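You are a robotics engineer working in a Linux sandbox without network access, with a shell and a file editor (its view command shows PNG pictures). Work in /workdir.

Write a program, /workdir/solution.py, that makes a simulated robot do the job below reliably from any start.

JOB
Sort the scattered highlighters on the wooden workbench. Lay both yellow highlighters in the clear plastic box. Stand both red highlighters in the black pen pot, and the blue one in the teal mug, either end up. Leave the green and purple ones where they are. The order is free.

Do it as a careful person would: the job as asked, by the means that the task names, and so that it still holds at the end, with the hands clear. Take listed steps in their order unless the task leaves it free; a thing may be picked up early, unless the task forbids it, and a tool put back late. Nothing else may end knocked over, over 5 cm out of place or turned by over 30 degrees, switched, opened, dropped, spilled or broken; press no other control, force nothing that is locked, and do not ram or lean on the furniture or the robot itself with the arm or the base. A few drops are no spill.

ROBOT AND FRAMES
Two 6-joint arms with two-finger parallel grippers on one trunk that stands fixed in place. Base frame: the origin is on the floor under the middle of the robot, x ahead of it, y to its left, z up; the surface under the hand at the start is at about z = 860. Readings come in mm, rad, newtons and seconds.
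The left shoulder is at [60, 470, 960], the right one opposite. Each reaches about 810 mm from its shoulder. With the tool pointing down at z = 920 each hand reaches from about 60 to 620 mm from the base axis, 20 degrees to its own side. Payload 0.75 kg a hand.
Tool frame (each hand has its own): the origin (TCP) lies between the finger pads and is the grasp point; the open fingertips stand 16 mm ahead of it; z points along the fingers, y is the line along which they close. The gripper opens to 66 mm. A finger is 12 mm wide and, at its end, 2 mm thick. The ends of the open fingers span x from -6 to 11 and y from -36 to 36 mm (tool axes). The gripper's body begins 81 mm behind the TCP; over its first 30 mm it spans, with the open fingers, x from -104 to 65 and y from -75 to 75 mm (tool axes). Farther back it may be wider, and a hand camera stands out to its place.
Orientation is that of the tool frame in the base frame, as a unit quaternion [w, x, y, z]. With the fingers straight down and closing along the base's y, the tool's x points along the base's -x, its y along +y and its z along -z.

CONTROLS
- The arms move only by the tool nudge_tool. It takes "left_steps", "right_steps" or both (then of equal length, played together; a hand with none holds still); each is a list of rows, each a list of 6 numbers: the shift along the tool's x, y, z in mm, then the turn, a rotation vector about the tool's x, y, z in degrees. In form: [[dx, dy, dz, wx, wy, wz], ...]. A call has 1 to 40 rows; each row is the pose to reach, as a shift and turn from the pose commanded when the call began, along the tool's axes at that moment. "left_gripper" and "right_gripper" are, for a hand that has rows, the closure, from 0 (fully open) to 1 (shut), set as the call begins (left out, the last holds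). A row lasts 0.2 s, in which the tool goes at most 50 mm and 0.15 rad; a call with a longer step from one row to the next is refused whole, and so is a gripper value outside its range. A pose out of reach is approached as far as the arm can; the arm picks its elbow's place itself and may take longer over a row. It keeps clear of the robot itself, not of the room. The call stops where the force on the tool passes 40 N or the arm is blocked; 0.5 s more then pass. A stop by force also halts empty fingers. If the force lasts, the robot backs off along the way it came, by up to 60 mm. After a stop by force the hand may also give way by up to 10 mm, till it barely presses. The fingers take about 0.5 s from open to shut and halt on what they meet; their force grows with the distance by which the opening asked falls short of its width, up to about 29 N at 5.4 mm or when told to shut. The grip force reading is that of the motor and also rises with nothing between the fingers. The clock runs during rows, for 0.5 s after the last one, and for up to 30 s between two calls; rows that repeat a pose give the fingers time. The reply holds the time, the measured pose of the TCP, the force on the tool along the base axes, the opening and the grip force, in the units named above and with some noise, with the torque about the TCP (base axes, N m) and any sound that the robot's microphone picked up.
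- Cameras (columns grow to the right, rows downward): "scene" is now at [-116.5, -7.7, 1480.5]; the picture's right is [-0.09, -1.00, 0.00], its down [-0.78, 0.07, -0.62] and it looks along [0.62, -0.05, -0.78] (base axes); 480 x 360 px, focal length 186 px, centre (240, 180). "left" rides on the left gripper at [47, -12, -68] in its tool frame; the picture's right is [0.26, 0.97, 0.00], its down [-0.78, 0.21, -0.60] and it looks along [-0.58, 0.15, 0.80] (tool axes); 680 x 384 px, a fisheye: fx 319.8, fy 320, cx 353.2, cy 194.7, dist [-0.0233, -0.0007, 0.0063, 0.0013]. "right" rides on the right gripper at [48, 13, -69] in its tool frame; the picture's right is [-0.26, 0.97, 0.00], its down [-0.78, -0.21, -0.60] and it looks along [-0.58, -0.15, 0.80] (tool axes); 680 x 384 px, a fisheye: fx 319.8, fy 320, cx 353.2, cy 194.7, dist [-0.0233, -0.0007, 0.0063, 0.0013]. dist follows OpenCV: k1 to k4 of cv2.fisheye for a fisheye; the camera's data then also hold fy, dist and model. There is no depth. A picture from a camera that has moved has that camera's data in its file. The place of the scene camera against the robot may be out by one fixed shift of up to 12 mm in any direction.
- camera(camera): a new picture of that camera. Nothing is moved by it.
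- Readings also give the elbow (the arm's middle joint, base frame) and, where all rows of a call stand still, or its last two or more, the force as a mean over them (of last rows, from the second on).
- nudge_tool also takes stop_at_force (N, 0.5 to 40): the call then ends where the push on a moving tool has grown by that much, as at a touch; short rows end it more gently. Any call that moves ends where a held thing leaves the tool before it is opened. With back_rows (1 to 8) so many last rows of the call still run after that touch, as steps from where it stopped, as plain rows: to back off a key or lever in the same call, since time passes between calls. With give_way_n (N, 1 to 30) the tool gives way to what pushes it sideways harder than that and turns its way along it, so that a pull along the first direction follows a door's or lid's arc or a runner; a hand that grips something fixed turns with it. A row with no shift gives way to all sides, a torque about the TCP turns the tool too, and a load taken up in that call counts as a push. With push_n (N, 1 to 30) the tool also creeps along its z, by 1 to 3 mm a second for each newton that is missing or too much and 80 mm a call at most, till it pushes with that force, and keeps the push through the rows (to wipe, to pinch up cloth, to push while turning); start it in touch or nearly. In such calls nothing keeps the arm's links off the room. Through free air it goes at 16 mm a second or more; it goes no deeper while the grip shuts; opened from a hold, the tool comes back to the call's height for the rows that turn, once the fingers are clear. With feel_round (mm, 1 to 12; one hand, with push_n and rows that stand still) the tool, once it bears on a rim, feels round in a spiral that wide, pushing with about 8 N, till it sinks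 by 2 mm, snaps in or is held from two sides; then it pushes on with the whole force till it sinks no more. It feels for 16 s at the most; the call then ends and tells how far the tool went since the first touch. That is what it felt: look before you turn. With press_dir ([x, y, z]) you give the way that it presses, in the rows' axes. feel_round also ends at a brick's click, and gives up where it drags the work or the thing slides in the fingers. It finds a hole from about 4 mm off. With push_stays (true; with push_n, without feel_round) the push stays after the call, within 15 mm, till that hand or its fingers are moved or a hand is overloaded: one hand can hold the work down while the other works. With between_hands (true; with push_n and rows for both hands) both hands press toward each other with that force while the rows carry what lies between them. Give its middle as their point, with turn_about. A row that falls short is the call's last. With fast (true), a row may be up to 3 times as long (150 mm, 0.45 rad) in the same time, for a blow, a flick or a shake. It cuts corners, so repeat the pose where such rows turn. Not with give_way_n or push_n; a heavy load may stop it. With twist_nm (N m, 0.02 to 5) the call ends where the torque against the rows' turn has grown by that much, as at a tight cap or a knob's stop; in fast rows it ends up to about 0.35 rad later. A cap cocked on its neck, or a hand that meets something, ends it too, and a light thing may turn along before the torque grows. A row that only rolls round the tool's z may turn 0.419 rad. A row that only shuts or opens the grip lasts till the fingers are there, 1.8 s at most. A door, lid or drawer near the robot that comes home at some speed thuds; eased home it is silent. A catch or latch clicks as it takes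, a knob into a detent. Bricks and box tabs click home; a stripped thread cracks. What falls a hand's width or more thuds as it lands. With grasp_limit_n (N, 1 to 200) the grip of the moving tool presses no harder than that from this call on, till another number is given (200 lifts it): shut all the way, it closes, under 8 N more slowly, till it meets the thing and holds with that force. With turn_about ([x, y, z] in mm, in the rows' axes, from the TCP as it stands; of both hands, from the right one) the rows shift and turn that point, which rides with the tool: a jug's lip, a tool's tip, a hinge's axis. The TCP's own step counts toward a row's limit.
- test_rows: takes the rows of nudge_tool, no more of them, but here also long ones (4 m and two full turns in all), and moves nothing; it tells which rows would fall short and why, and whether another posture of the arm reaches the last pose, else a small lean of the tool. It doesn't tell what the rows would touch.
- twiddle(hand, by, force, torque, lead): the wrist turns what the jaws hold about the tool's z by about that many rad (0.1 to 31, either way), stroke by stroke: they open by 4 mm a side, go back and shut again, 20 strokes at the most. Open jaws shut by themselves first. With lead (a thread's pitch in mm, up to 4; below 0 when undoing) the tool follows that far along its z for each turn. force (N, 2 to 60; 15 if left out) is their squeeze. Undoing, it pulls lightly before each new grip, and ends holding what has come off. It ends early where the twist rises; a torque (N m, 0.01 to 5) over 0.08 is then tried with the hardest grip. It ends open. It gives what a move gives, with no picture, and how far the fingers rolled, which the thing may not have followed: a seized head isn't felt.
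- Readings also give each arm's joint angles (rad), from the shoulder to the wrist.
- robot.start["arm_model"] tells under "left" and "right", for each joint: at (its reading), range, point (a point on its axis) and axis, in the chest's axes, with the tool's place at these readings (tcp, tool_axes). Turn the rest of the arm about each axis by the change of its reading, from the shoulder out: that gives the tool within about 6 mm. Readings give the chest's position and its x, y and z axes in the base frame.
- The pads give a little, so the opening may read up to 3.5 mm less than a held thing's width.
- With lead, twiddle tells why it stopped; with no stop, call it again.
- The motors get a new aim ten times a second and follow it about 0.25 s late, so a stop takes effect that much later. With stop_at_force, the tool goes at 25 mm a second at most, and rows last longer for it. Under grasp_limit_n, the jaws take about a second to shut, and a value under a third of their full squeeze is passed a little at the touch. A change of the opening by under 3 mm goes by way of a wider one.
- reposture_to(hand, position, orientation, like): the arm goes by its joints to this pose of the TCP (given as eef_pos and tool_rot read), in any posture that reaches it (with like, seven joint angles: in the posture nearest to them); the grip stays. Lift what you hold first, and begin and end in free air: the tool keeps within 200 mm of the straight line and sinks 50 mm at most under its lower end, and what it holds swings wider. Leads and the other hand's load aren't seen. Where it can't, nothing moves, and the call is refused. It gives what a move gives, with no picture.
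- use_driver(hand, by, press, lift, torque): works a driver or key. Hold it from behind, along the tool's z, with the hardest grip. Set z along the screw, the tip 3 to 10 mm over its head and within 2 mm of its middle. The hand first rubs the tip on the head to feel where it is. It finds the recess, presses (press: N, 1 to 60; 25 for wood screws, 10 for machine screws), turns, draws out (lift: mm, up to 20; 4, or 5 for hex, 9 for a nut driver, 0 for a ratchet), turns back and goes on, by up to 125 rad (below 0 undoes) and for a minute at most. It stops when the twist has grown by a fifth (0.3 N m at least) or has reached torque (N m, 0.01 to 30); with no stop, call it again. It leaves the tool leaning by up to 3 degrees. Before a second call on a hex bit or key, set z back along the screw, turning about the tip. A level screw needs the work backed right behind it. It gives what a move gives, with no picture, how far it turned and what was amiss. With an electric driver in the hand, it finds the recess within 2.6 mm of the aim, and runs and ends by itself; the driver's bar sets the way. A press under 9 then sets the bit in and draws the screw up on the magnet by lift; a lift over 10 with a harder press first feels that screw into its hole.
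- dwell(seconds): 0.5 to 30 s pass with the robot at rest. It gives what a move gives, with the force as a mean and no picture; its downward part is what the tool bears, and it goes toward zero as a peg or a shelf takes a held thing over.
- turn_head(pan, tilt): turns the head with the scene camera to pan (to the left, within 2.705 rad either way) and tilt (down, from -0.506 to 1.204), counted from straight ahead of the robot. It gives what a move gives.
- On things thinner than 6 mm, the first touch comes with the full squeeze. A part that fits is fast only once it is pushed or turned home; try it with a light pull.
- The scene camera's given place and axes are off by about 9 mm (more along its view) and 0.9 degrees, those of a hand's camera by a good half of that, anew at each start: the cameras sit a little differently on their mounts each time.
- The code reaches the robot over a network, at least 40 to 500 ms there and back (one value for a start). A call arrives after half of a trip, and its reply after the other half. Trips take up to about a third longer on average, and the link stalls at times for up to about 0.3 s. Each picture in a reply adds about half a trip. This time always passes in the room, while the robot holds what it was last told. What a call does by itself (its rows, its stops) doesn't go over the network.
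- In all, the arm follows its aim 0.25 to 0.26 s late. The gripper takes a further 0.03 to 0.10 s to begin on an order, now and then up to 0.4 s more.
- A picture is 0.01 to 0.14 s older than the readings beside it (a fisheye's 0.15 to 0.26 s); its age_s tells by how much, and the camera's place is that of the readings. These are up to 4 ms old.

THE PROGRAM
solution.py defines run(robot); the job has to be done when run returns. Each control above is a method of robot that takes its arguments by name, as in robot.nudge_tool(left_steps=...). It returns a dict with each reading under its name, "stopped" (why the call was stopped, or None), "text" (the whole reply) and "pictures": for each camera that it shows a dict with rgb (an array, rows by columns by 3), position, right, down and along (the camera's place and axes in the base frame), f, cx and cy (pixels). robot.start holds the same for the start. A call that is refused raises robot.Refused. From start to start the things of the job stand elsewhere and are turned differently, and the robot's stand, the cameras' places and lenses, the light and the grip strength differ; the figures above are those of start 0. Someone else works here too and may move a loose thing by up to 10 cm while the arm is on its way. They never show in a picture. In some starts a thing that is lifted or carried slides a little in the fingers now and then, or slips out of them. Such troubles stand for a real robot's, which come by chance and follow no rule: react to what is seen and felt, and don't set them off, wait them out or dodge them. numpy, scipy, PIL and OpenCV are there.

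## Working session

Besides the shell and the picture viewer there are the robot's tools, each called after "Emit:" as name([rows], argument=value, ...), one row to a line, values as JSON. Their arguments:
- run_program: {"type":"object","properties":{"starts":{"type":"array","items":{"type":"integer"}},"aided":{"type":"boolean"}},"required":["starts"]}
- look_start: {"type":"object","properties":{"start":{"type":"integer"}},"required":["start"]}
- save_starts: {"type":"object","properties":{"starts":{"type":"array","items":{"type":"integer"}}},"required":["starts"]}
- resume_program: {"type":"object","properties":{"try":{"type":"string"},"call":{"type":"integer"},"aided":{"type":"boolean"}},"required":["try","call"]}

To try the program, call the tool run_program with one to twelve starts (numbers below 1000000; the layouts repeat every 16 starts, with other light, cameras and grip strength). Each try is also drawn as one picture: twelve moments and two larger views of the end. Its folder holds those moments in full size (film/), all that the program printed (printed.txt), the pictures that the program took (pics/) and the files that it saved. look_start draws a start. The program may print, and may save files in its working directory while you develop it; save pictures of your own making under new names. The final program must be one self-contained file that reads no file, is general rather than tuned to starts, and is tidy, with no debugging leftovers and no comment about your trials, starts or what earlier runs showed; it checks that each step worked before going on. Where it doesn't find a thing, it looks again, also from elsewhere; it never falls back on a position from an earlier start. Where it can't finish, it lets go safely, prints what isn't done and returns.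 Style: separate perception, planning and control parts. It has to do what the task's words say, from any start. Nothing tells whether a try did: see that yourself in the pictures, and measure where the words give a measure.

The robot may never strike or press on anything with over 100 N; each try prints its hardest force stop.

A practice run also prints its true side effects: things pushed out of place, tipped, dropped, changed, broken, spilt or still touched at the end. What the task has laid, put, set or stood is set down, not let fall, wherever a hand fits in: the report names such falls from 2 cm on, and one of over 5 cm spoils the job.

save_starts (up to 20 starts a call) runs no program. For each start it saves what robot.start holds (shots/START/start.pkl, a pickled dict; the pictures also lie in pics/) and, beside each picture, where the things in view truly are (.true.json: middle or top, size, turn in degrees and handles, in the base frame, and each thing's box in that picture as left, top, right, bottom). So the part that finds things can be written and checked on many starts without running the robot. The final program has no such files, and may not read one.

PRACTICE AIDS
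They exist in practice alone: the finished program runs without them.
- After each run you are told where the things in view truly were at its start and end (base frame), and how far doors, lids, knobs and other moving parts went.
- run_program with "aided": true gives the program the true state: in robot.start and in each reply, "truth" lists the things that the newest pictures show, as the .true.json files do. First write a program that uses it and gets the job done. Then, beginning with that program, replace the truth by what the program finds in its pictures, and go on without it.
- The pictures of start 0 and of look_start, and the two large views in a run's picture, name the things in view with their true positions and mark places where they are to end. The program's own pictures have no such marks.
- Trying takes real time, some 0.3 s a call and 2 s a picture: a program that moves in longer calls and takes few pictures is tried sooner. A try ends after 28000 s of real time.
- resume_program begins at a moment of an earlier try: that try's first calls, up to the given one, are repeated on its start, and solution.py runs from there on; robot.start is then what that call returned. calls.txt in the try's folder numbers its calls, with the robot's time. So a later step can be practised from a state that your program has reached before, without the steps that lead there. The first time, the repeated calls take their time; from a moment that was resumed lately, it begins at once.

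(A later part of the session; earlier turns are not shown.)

View /tmp/m0.png

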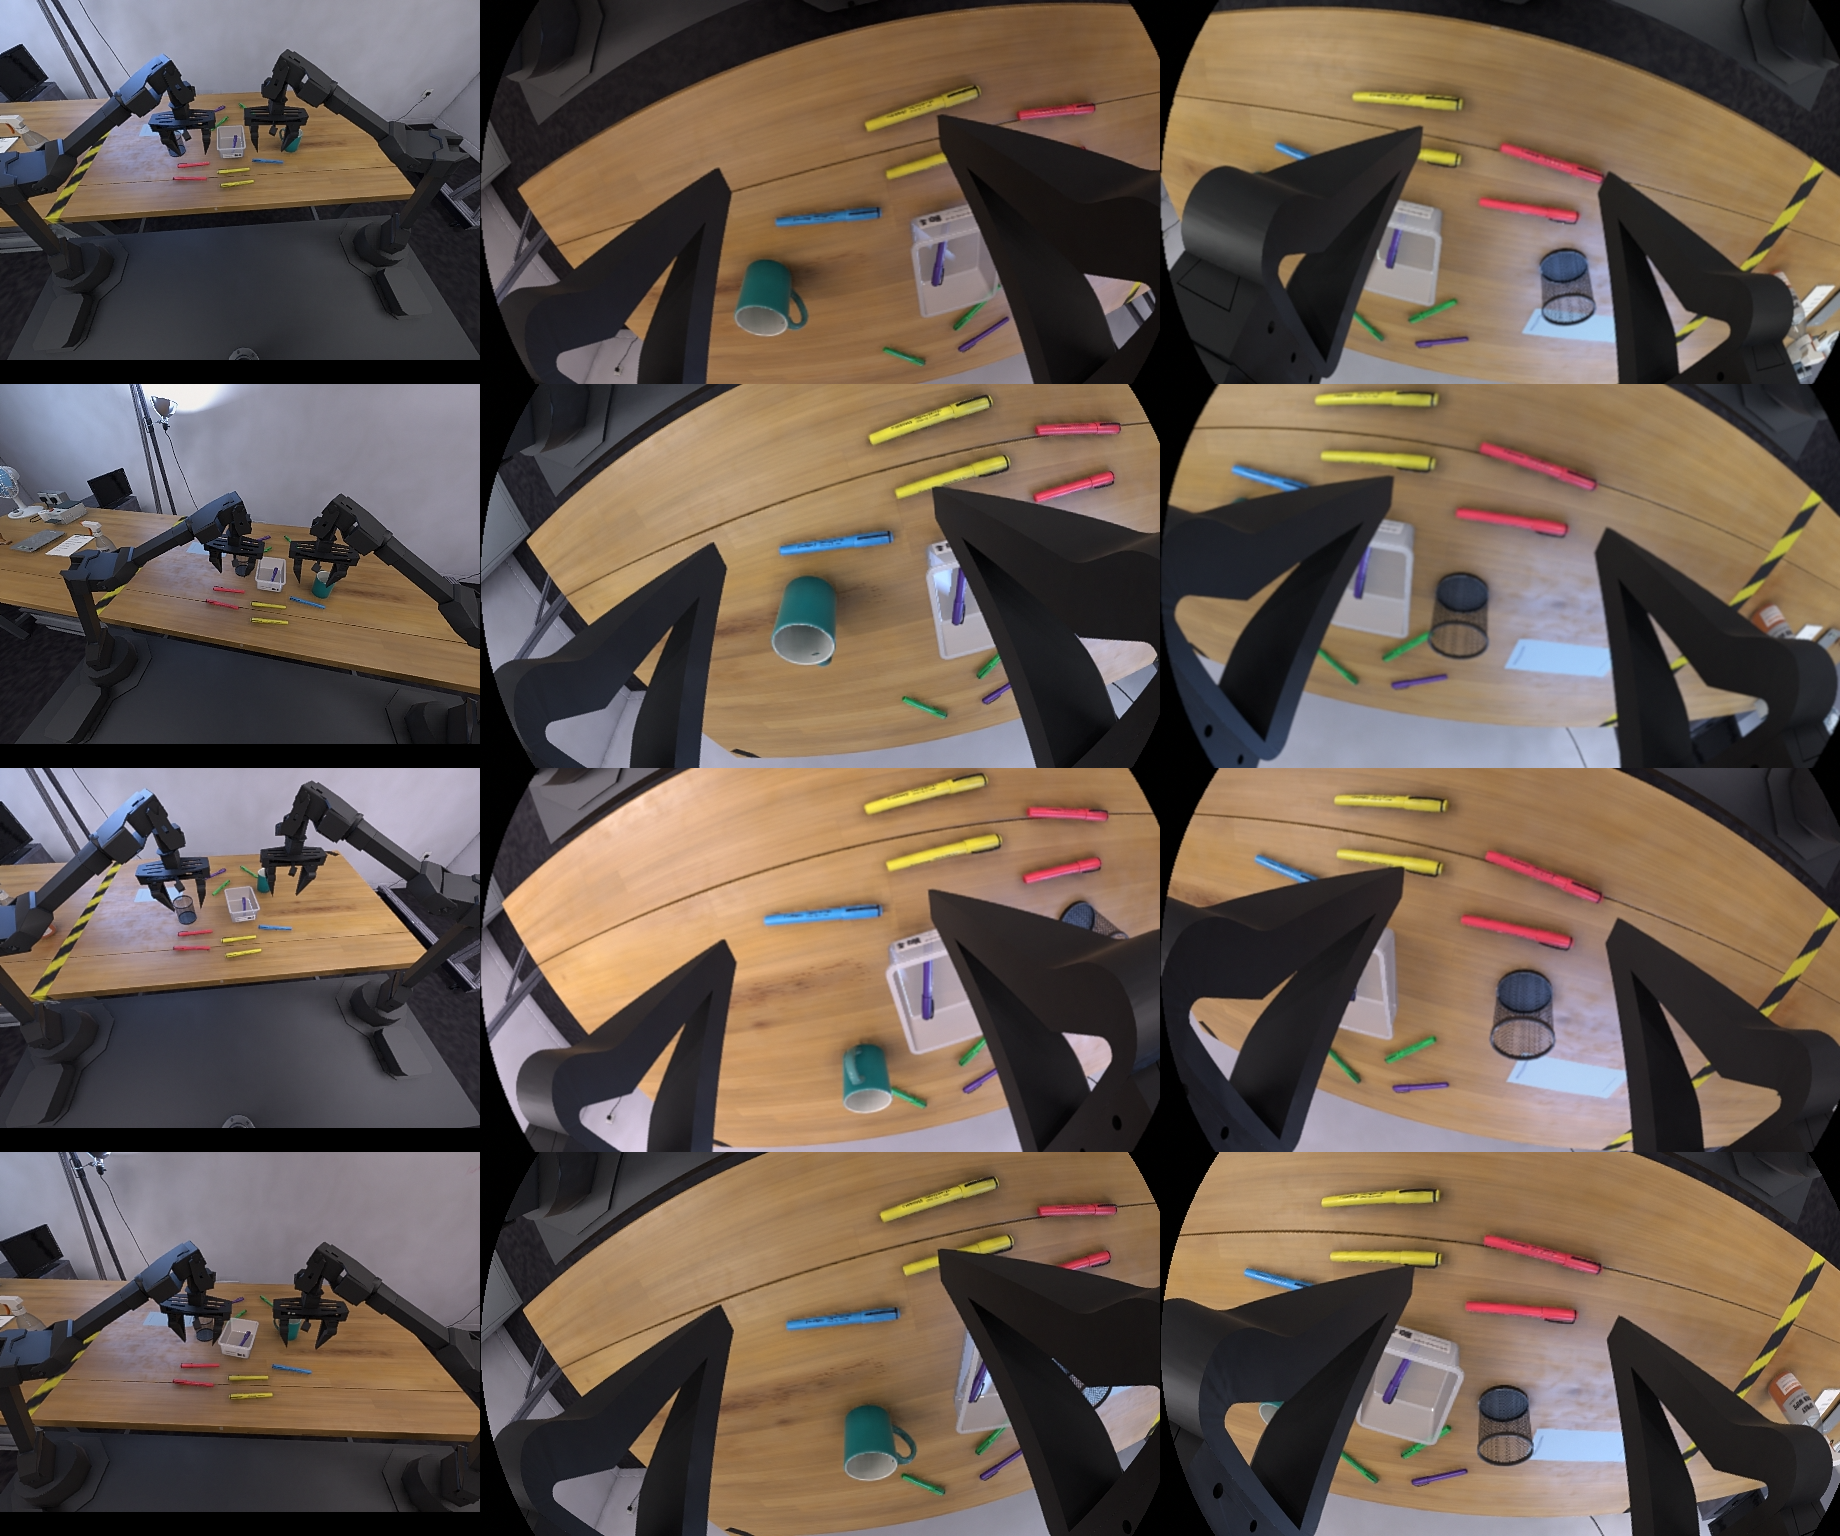

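View /tmp/m1.png

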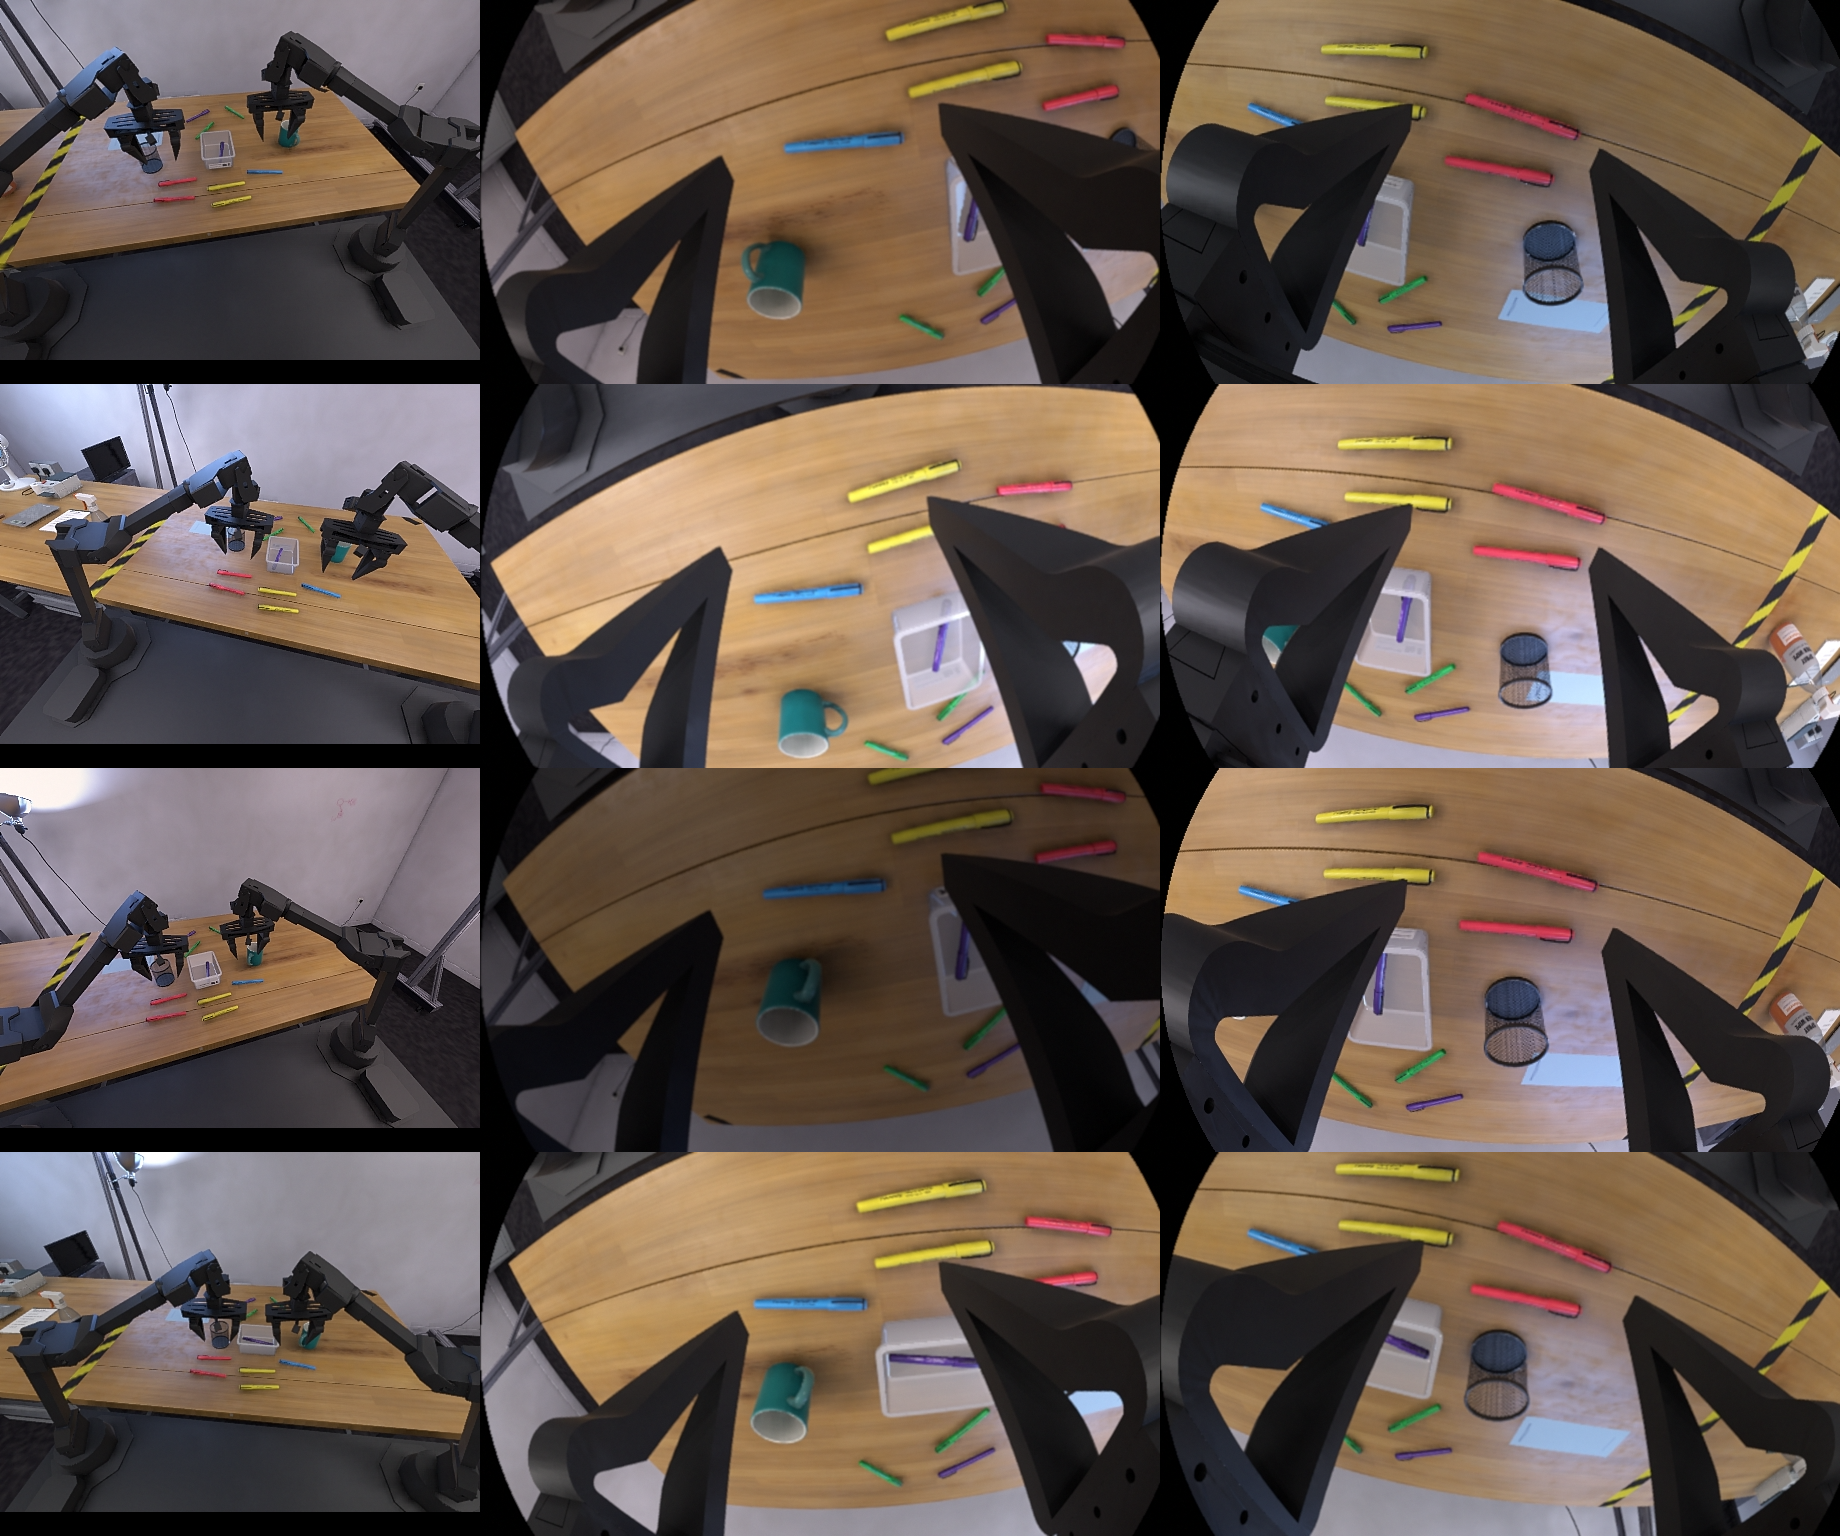

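View /tmp/m2.png

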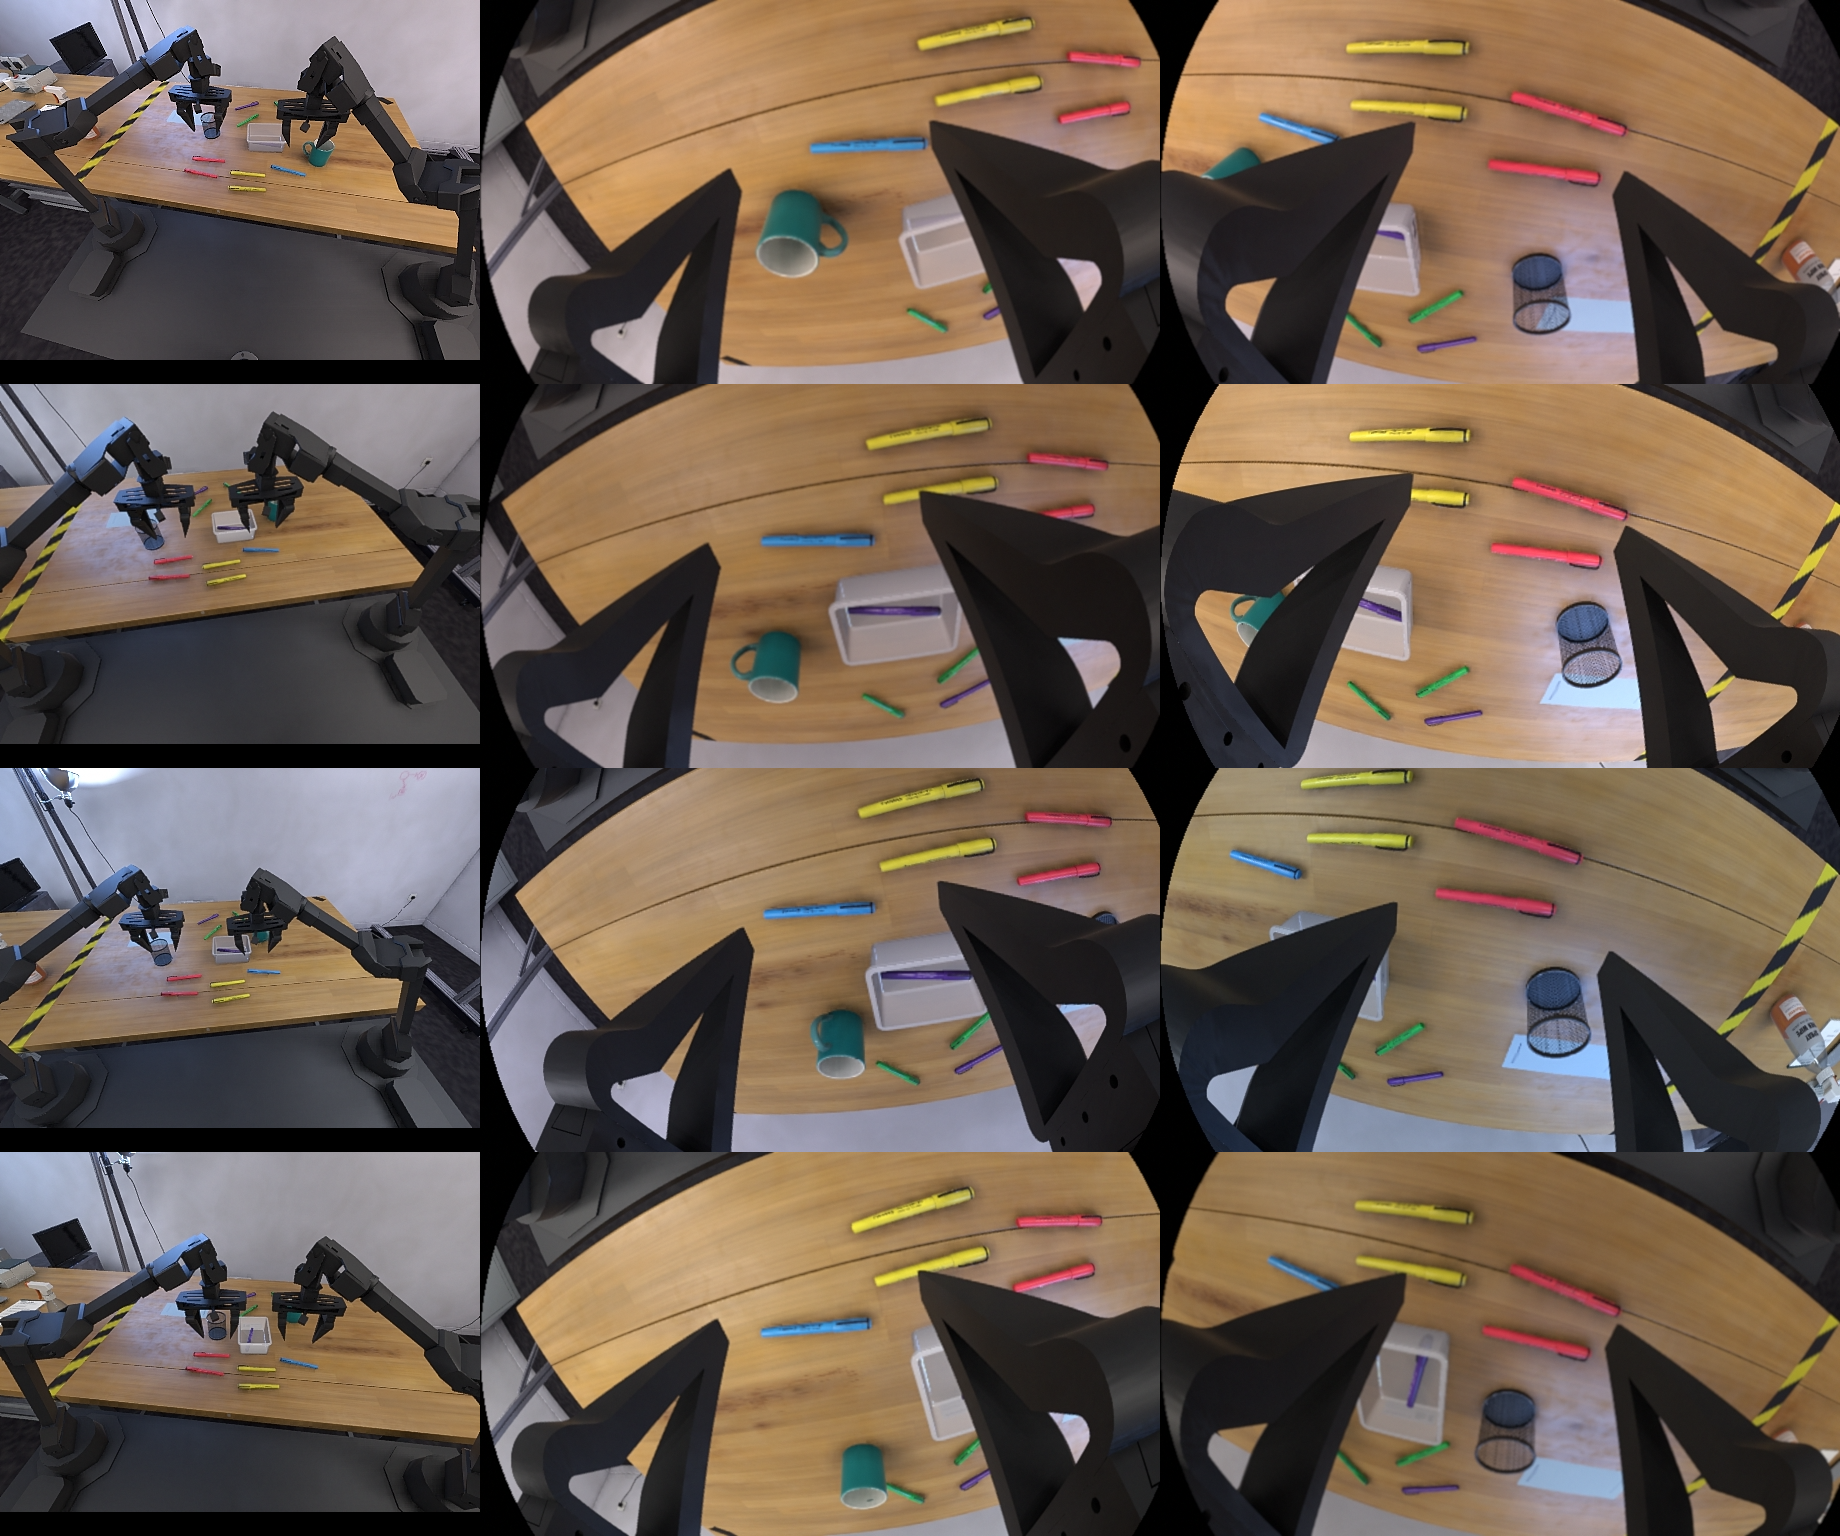

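View /tmp/m3.png

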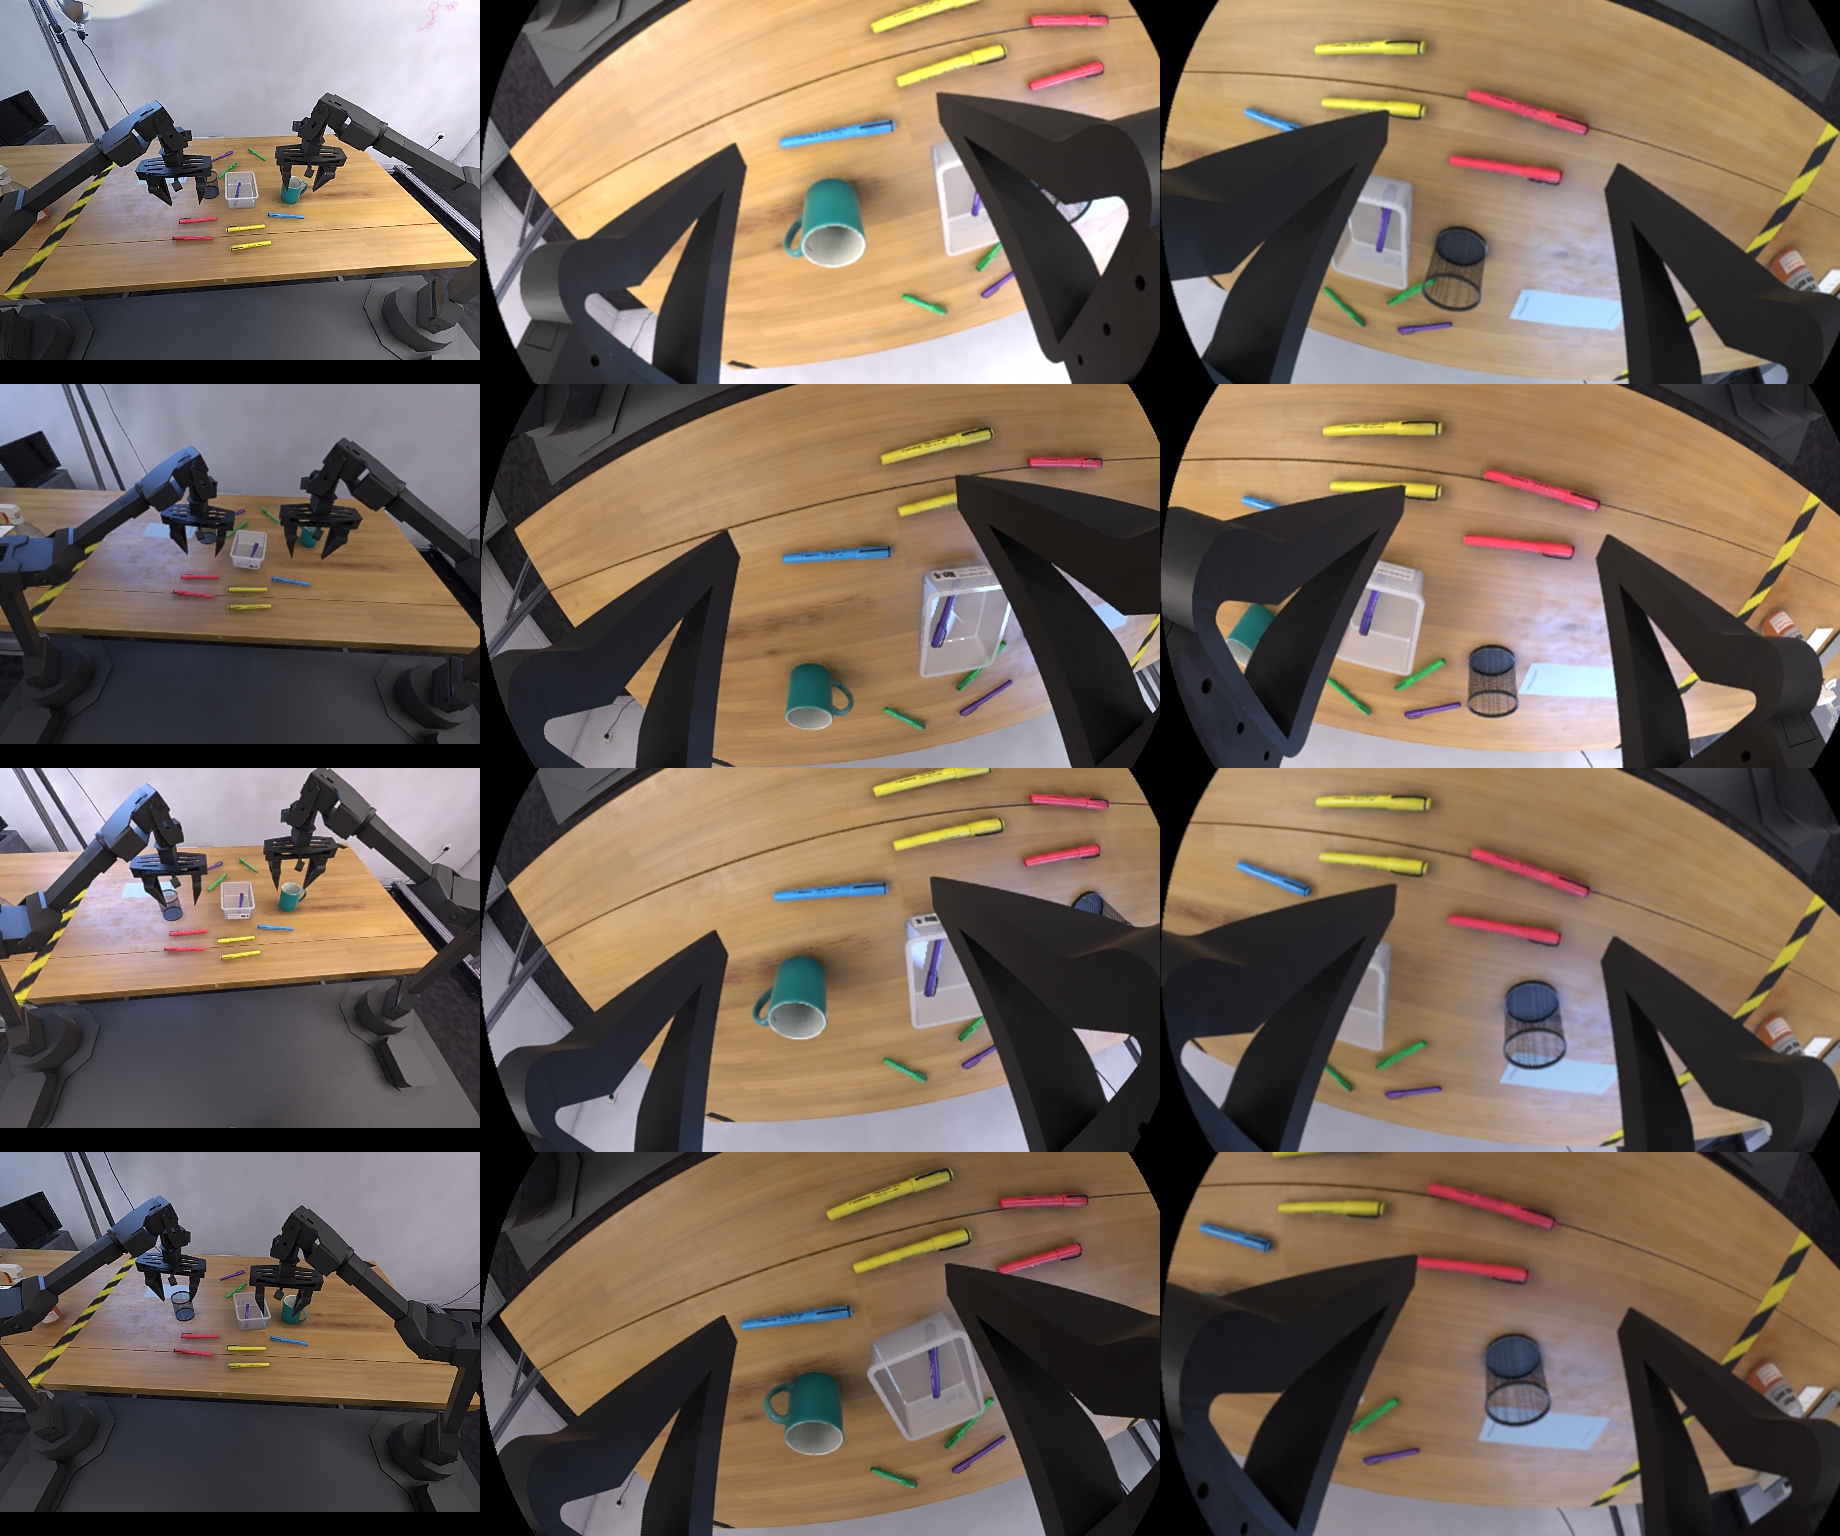

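```bash
mkdir -p /workdir/dev; cd /workdir/dev; cat > common.py <<'EOF'
import pickle, json, numpy as np, cv2
from scipy.spatial.transform import Rotation as Rot
def load(i): return pickle.load(open(f'/workdir/shots/{i}/start.pkl','rb'))
def truth(i):
    seen={}
    for c in ['scene','left','right']:
        for t in json.load(open(f'/workdir/shots/{i}/pics/000_{c}.true.json'))['things']:
            seen[(t['name'],tuple(t['centre']))]=t
    return list(seen.values())
def true_pens(things):
    out=[]
    caps=[np.array(t['centre']) for t in things if t['name']=='highlighter cap']
    for t in things:
        if t['name']=='highlighter':
            c=np.array(t['centre'])
            for k in caps:
                if 52<np.linalg.norm(k-c)<60:
                    u=(k-c)/np.linalg.norm(k-c); 
                    if abs(u[2])<0.1:
                        u[2]=0.01; k=k.copy(); k[2]=868.
                    out.append((c-64.5*u,k+24*u))
    return out
def camR(p):
    R=np.stack([p['right'],p['down'],p['along']],1); return Rot.from_matrix(R).as_matrix()
def projc(p,X):
    X=np.atleast_2d(X)
    if 'dist' in p and p.get('model')=='fisheye':
        r=np.hypot(X[:,0],X[:,1])+1e-9; th=np.arctan2(r,X[:,2]); k=p['dist']
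        td=th*(1+k[0]*th**2+k[1]*th**4+k[2]*th**6+k[3]*th**8)
        return np.stack([p['cx']+p['f']*td*X[:,0]/r,p['cy']+p['fy']*td*X[:,1]/r],1)
    return np.stack([p['cx']+p['f']*X[:,0]/X[:,2],p['cy']+p['f']*X[:,1]/X[:,2]],1)
def proj(p,X,R=None,t=None):
    R=camR(p) if R is None else R; t=np.array(p['position']) if t is None else t
    return projc(p,(np.atleast_2d(X)-t)@R)
def raysc(p,uv):
    uv=np.atleast_2d(uv).astype(float)
    if p.get('model')=='fisheye':
        x=(uv[:,0]-p['cx'])/p['f']; y=(uv[:,1]-p['cy'])/p['fy']; td=np.hypot(x,y)+1e-12; th=td.copy(); k=p['dist']
        for _ in range(8): th=td/(1+k[0]*th**2+k[1]*th**4+k[2]*th**6+k[3]*th**8)
        return np.stack([np.sin(th)*x/td,np.sin(th)*y/td,np.cos(th)],1)
    d=np.stack([(uv[:,0]-p['cx'])/p['f'],(uv[:,1]-p['cy'])/p['f'],np.ones(len(uv))],1)
    return d/np.linalg.norm(d,axis=1,keepdims=True)
def q2R(q): return Rot.from_quat([q[1],q[2],q[3],q[0]]).as_matrix()
def save(name,img,s=1):
    if s!=1: img=cv2.resize(img,None,fx=s,fy=s,interpolation=cv2.INTER_CUBIC if s>1 else cv2.INTER_AREA)
    cv2.imwrite(name,img[:,:,::-1] if img.ndim==3 else img)
EOF
cat > a1.py <<'EOF'
from common import *
from scipy.optimize import least_squares
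np.set_printoptions(precision=1,suppress=True,linewidth=200)
def masks(rgb):
    hsv=cv2.cvtColor(cv2.GaussianBlur(rgb,(0,0),0.8).astype(np.float32)/255,cv2.COLOR_RGB2HSV); h,s,v=hsv.transpose(2,0,1)
    return {'y':(h>46)&(h<70)&(s>0.5)&(v>0.2),'r':((h>340)|(h<8))&(s>0.5)&(v>0.2),'b':(h>190)&(h<220)&(s>0.5)&(v>0.25)}
for i in range(16):
    s=load(i); T=truth(i); pens=true_pens(T); pens.sort(key=lambda a:a[0][0]); cols='yrybr'
    for c in ['left','right']:
        p=s['pictures'][c]; M=masks(p['rgb']); obs=[]
        for (a,b),col in zip(pens,cols):
            n,l,st,ce=cv2.connectedComponentsWithStats(M[col].astype(np.uint8))
            pc=proj(p,(a+b)/2)[0]
            cand=[k for k in range(1,n) if st[k,4]>150]
            obs.append((a,b,[(np.argwhere(l==k)[:,::-1]) for k in cand]))
        # rotation search
        R0=camR(p); t0=np.array(p['position'])
        def ends(P):
            m=P.mean(0); u=np.linalg.svd(P-m,full_matrices=False)[2][0]; u*=np.sign(u[0]); t=(P-m)@u
            return m+u*t.min(),m+u*t.max()
        E=[[ends(P) for P in o[2]] for o in obs]
        best=None
        for rx in np.arange(-8,8.1,1):
          for ry in np.arange(-8,8.1,1):
            R=R0@Rot.from_rotvec(np.radians([rx,ry,0])).as_matrix(); sc=0; m=[]
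            for o,e in zip(obs,E):
                uv=proj(p,[o[0],o[1]],R,t0)
                for j in range(2):
                    d=[np.linalg.norm(x[j]-uv[j]) for x in e]
                    if d and min(d)<13: sc+=13-min(d); m.append((o[j],e[int(np.argmin(d))][j]))
            if best is None or sc>best[0]: best=(sc,m)
        X=np.array([m[0] for m in best[1]]); U=np.array([m[1] for m in best[1]])
        tcp=np.array(s[c+'_eef_pos'])
        def f(x):
            dR=Rot.from_rotvec(np.radians(x[:3])).as_matrix()
            return np.r_[(proj(p,X,dR@R0,tcp+dR@(t0-tcp)+x[3:])-U).ravel(),x[3:]/10]
        r=least_squares(f,np.zeros(6),loss='soft_l1')
        Rt=q2R(s[c+'_tool_rot'])
        print(i,c,len(X),'rot',r.x[:3],'tcp',r.x[3:],'res',np.median(np.abs(r.fun[:-3])).round(2),'mount',(t0-tcp)@Rt, np.degrees(Rot.from_matrix(Rt.T@R0).as_rotvec()))
EOF
python3 a1.py
```

```text
0 left 7 rot [-1.   1.4 -0.4] tcp [-10.7 -12.   10.4] res 0.49 mount [ 46.9 -12.  -69.1] [-31.1 -24.1  72.4]
0 right 7 rot [ 2.1  4.1 -1. ] tcp [1.8 5.6 0.1] res 0.6 mount [ 48.2  12.5 -69.4] [-25.7 -33.5 100.8]
1 left 10 rot [ 4.3 -5.6  1. ] tcp [10.4 -2.  -1.3] res 0.4 mount [ 47.6 -12.3 -70. ] [-31.1 -24.   72.4]
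1 right 10 rot [-2.3 -1.1 -4.9] tcp [ 5.8  0.1 -3.9] res 0.72 mount [ 47.8  12.5 -69.5] [-25.5 -33.4 100.8]
2 left 8 rot [-3.9 -0.4  1.4] tcp [ 0.9 -4.3 -1.3] res 0.52 mount [ 48.1 -12.8 -70.1] [-31.2 -24.1  72.5]
2 right 10 rot [0.5 0.7 0.1] tcp [-4.9  7.5  1.4] res 0.68 mount [ 47.6  12.4 -69.4] [-25.7 -33.5 100.8]
3 left 7 rot [ 3.5 -0.7 -2.7] tcp [ 5.  -0.5  1.1] res 0.89 mount [ 48.3 -12.1 -70.4] [-31.2 -23.9  72.5]
3 right 9 rot [-0.5  0.4 -3.1] tcp [ 4.5 -4.3 -0.6] res 0.68 mount [ 48.1  12.3 -69.3] [-25.5 -33.3 100.8]
4 left 8 rot [-2.5  2.   0.3] tcp [-5.6  1.  12.9] res 0.68 mount [ 47.1 -13.2 -70.4] [-31.2 -24.   72.5]
4 right 10 rot [-1.3  1.2 -1.4] tcp [ 1.6 -1.8  0. ] res 0.86 mount [ 47.8  13.1 -69.4] [-25.8 -33.5 100.7]
5 left 9 rot [-0.   1.6 -2.5] tcp [-3.   0.9 12. ] res 0.42 mount [ 46.5 -12.1 -68.7] [-31.2 -24.   72.4]
5 right 7 rot [7.1 8.1 1.8] tcp [-3.5  7.1 12.4] res 0.86 mount [ 48.2  12.2 -69.2] [-25.7 -33.4 100.8]
6 left 7 rot [ 2.4  1.4 -3.5] tcp [ 0.8  5.5 -1.7] res 0.57 mount [ 47.2 -12.2 -70.5] [-31.2 -24.   72.4]
6 right 9 rot [-2.6 -2.4  0.2] tcp [13.   7.3 -7.1] res 0.92 mount [ 48.2  12.8 -69.9] [-25.8 -33.4 100.8]
7 left 9 rot [ 0.8 -6.4  2.3] tcp [ 1.  -9.5 -5.1] res 0.81 mount [ 47.6 -13.  -69.9] [-31.3 -23.9  72.4]
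7 right 5 rot [-3.8 -1.4  3.5] tcp [ 7.1  4.3 -1.4] res 0.55 mount [ 48.   13.  -69.5] [-25.8 -33.3 100.8]
8 left 10 rot [-1.4  4.1 -2.6] tcp [ 0.1  9.3 -5.6] res 0.68 mount [ 47.4 -12.6 -70.6] [-31.1 -24.   72.4]
8 right 10 rot [-2.5 -0.7  0.2] tcp [-1.5  4.3  3.8] res 0.72 mount [ 48.4  13.2 -69.2] [-25.8 -33.5 100.8]
9 left 7 rot [-1.  -0.1 -3.3] tcp [ 1.5 -4.  -3.1] res 0.49 mount [ 47.5 -13.  -70.2] [-31.1 -24.   72.3]
9 right 8 rot [-1.1 -2.7  3.9] tcp [ 3.8 11.3 -1.8] res 0.76 mount [ 47.8  13.2 -69.1] [-25.7 -33.4 100.7]
10 left 10 rot [-0.7 -1.3 -1.9] tcp [-6.3 -2.9 -3. ] res 0.66 mount [ 48.  -12.6 -70.1] [-31.3 -24.   72.4]
10 right 10 rot [-3.1 -5.  -0.3] tcp [-1.5  5.2  5.2] res 0.72 mount [ 48.2  12.3 -69.4] [-25.8 -33.3 100.8]
11 left 9 rot [-3.6  2.6  2.4] tcp [-3.2 -7.1 -4.1] res 0.62 mount [ 47.3 -12.4 -70.4] [-31.2 -23.9  72.4]
11 right 10 rot [-0.6  1.6 -1.6] tcp [-3.2  5.   1.6] res 0.73 mount [ 48.   13.1 -69.3] [-25.7 -33.4 100.7]
12 left 9 rot [-2.4 -0.4 -1.8] tcp [-4.2 -3.1 -7.3] res 0.79 mount [ 47.3 -12.9 -70.4] [-31.4 -23.9  72.4]
12 right 5 rot [ 1.8 -3.2 -3.6] tcp [5.  8.3 1.9] res 1.01 mount [ 50.1  13.9 -67.6] [-25.7 -33.4 100.8]
13 left 8 rot [ 3.3 -0.5 -1.7] tcp [2.2 5.2 0.9] res 0.6 mount [ 48.2 -13.2 -70.2] [-31.2 -23.9  72.5]
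13 right 7 rot [1.4 2.1 1.2] tcp [ 5.8 -1.  -3.6] res 0.57 mount [ 47.6  12.7 -69.4] [-25.7 -33.4 100.8]
14 left 10 rot [-0.5  1.1  1. ] tcp [ 4.7  6.1 -2.8] res 0.62 mount [ 47.8 -12.9 -70.3] [-31.3 -24.   72.5]
14 right 10 rot [-0.8 -1.7  0.3] tcp [ 7.2 13.2  1.3] res 0.7 mount [ 47.3  13.  -69.4] [-25.8 -33.3 100.8]
15 left 8 rot [ 4.  -3.1  0.3] tcp [ 2.5  3.1 -6.5] res 0.72 mount [ 48.1 -12.1 -70.5] [-31.2 -23.9  72.4]
15 right 9 rot [ 2.  -1.5 -2.2] tcp [ 2.1  4.5 -9.2] res 1.1 mount [ 47.8  12.5 -69.5] [-25.6 -33.4 100.8]
```

```bash
cd /workdir/dev; cat > kin.py <<'EOF'
import numpy as np
from scipy.spatial.transform import Rotation as Rot
def rotv(v): return Rot.from_rotvec(v).as_matrix()
def logR(R): return Rot.from_matrix(R).as_rotvec()
def q2R(q): return Rot.from_quat([q[1],q[2],q[3],q[0]]).as_matrix()
def R2q(R):
    x,y,z,w=Rot.from_matrix(R).as_quat(); return [float(w),float(x),float(y),float(z)]
class Kin:
    def __init__(s,start,side):
        m=start['arm_model'][side]; idx=[0,1,3,4,5,6]; s.idx=idx
        o=np.array(start['chest position'])
        s.q0=np.array(m['at'])[idx]; s.lim=np.array(m['range'])[idx]
        s.pt=np.array(m['point'])[idx]+o; s.ax=np.array(m['axis'])[idx]; s.ax/=np.linalg.norm(s.ax,axis=1,keepdims=True)
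        s.p0=np.array(m['tcp'])+o; s.R0=Rot.from_matrix(np.array(m['tool_axes']).T).as_matrix()
    def fk(s,q,full=False):
        R=np.eye(3); t=np.zeros(3); A=[];P=[]
        for i in range(6):
            A.append(R@s.ax[i]); P.append(R@s.pt[i]+t)
            Ri=rotv(s.ax[i]*(q[i]-s.q0[i])); t=t+R@(s.pt[i]-Ri@s.pt[i]); R=R@Ri
        p=R@s.p0+t; R=R@s.R0
        if full: return p,R,np.array(A),np.array(P)
        return p,R
    def ik(s,p,R,q):
        q=np.array(q,float)
        for it in range(60):
            pc,Rc,A,P=s.fk(q,True)
            e=np.r_[p-pc,200*logR(R@Rc.T)]
            if np.linalg.norm(e)<0.05: break
            J=np.vstack([np.cross(A,pc-P).T,200*A.T])
            dq=np.linalg.solve(J.T@J+25*np.eye(6),J.T@e); dq*=min(1,0.3/np.abs(dq).max())
            q=np.clip(q+dq,s.lim[:,0],s.lim[:,1])
        return q,np.linalg.norm(e)
def tool(heading,tilt=0,lean=0):
    """heading: azimuth of -x tool when pointing down; tilt: z swung toward the heading"""
    R=np.diag([-1.,1,-1]); return rotv([0,0,np.radians(heading)])@rotv([0,-np.radians(tilt),0])@rotv([np.radians(lean),0,0])@R
EOF
python3 -c "
from kin import *; import pickle
np.set_printoptions(precision=2,suppress=True,linewidth=200)
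s=pickle.load(open('../shots/1/start.pkl','rb'))
for side,sg in (('left',1),('right',-1)):
  k=Kin(s,side); print(k.fk(k.q0), s[side+'_eef_pos'])
  print(k.fk(np.zeros(6),True))
  for p,h,t in [((344,174,876),-90,0),((344,174,876),90,0),((344,174,876),-90,35),((344,174,876),90,35),((425,164,876),90,35),((425,114,876),90,35),((550,200,980),-30,45),((660,178,980),-30,45),((725,169,980),-25,45),((550,0,880),0,0),((580,-40,880),0,0),((580,-40,980),0,0),((550,0,880),-90,0),((550,0,880),90,0),((376,-76,876),-90,0),((450,0,1100),0,0)]:
    P=np.array(p,float); P[1]*=sg
    q,e=k.ik(P,tool(h*sg,t),k.q0); print(side,P,h,t,q,round(e,1))
  break
"
cd /workdir; cat dev/kin.py > solution.py; cat >> solution.py <<'EOF'
import pickle
LOG=[]
class Arm:
    def __init__(s,robot,side):
        s.r=robot; s.side=side; s.k=Kin(robot.start,side); s.last=robot.start
        s.cp=np.array(robot.start[side+'_eef_pos']); s.cR=q2R(robot.start[side+'_tool_rot'])
    def note(s,tag,rep):
        s.last=rep; LOG.append((s.side,tag,s.cp.copy(),s.cR.copy(),rep))
        p=np.array(rep[s.side+'_eef_pos']); R=q2R(rep[s.side+'_tool_rot'])
        print(s.side,tag,rep['time_s'],'cmd',s.cp.round(1),'err',(p-s.cp).round(1),np.degrees(logR(R@s.cR.T)).round(1),'F',rep[s.side+'_ft_force'],'w',rep[s.side+'_gripper_width'],rep['stopped'],list(rep.get('pictures',{})))
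    def rep(s,p,R):
        r=s.r.reposture_to(hand=s.side,position=[float(v) for v in p],orientation=R2q(R)); s.cp=np.array(p,float); s.cR=R; s.note('repost',r); print(r['text'])
    def go(s,p,R,grip=None,hold=2,**kw):
        d=s.cR.T@(np.array(p)-s.cp); w=logR(s.cR.T@R)
        n=int(max(1,np.ceil(max(np.linalg.norm(d)/30,np.linalg.norm(w)/0.11))))
        rows=[[float(v) for v in np.r_[d*f,np.degrees(w)*f]] for f in list(np.arange(1,n+1)/n)+[1]*hold]
        a={s.side+'_steps':rows}
        if grip is not None: a[s.side+'_gripper']=grip
        r=s.r.nudge_tool(**a,**kw); s.cp=np.array(p,float); s.cR=R; s.note('go',r); return r
    def pic(s,cam=None):
        r=s.r.camera(camera=cam or s.side); s.note('pic',r)
def run(robot):
    L=Arm(robot,'left'); Rr=Arm(robot,'right')
    L.rep([250,330,1100],tool(0)); Rr.rep([250,-330,1100],tool(0))
    L.pic('scene')
    r=Rr.go([250,-330,1100],tool(0)); print(r['text'])
    for A,sg in((Rr,-1),(L,1)):
        for p,h,t in [((250,100,1100),0,0),((280,100,1100),0,0),((250,100,1100),0,0),((250,100,1130),0,0),((250,100,1100),0,0),((250,100,1100),15,0),((250,100,1100),0,0),((250,100,1100),0,-15),((250,100,1100),0,0),
                      ((330,100,1080),0,-25),((250,0,1020),0,0),((350,200,1080),-60,0),((380,200,1050),-90,0),((380,100,1000),-90,0),((380,200,1050),-90,25),((420,100,1100),-90,-25),((520,150,1080),-120,0),((300,100,1080),0,0),((350,-50,1080),60,0),((380,-20,1050),90,0),((380,-20,1030),90,20),((380,0,1080),30,-20),((450,0,1080),0,-25),((250,330,1100),0,0)]:
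            A.go([p[0],p[1]*sg,p[2]],tool(h*sg,t))
            if A.side not in A.last.get('pictures',{}): A.pic()
    pickle.dump((robot.start,LOG),open('log.pkl','wb'))
EOF
```

```text
(array([ 266.3,  115.1, 1144.4]), array([[-1.  , -0.  , -0.  ],
       [-0.  ,  1.  ,  0.01],
       [ 0.  ,  0.01, -1.  ]])) [266.1, 115.0, 1144.4]
(array([ 119.46,  470.04, 1759.76]), array([[ 1.,  0., -0.],
       [-0.,  1.,  0.],
       [ 0., -0.,  1.]]), array([[ 0.,  0., -1.],
       [-0.,  1.,  0.],
       [-0.,  1.,  0.],
       [ 0., -0., -1.],
       [-0.,  1., -0.],
       [ 0., -0., -1.]]), array([[  60.  ,  470.1 ,  912.  ],
       [  60.  ,  470.1 ,  960.  ],
       [ 119.48,  470.13, 1260.04],
       [ 119.5 ,  470.07, 1460.01],
       [ 119.52,  470.13, 1560.05],
       [ 119.54,  470.06, 1664.75]]))
left [344. 174. 876.] -90 0 [ 0.81  0.32  1.78 -0.    1.05 -0.76] 0.0
left [344. 174. 876.] 90 0 [0.81 0.32 1.78 0.   1.04 2.38] 0.0
left [344. 174. 876.] -90 35 [ 0.57  0.19  2.12  0.89  0.67 -1.67] 0.0
left [344. 174. 876.] 90 35 [ 0.97  0.64  1.36 -0.33  1.66  2.6 ] 0.0
left [425. 164. 876.] 90 35 [ 0.86  0.86  0.96 -0.4   1.8   2.43] 0.0
left [425. 114. 876.] 90 35 [ 0.91  1.11  0.45 -0.41  2.04  2.38] 0.0
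left [550. 200. 980.] -30 45 [ 0.5   0.28  1.67  0.05  0.41 -0.06] 0.0
left [660. 178. 980.] -30 45 [ 0.43  0.65  1.06  0.1   0.65 -0.15] 0.0
left [725. 169. 980.] -25 45 [ 0.42  1.08  0.26  0.01  1.02 -0.02] 35.7
left [550.   0. 880.] 0 0 [0.76 1.22 0.06 0.   1.78 0.76] 77.0
left [580. -40. 880.] 0 0 [0.78 1.22 0.03 0.   1.77 0.78] 121.4
left [580. -40. 980.] 0 0 [0.78 0.98 0.38 0.   1.73 0.78] 147.4
left [550.   0. 880.] -90 0 [ 0.76  1.06  0.48 -0.    1.52 -0.81] 70.3
left [550.   0. 880.] 90 0 [0.76 1.21 0.17 0.   1.7  2.33] 76.2
left [376. -76. 876.] -90 0 [ 1.05  1.22  0.03 -0.    1.82 -0.53] 36.8
left [ 450.    0. 1100.] 0 0 [0.88 0.79 0.35 0.   1.98 0.88] 90.2
```

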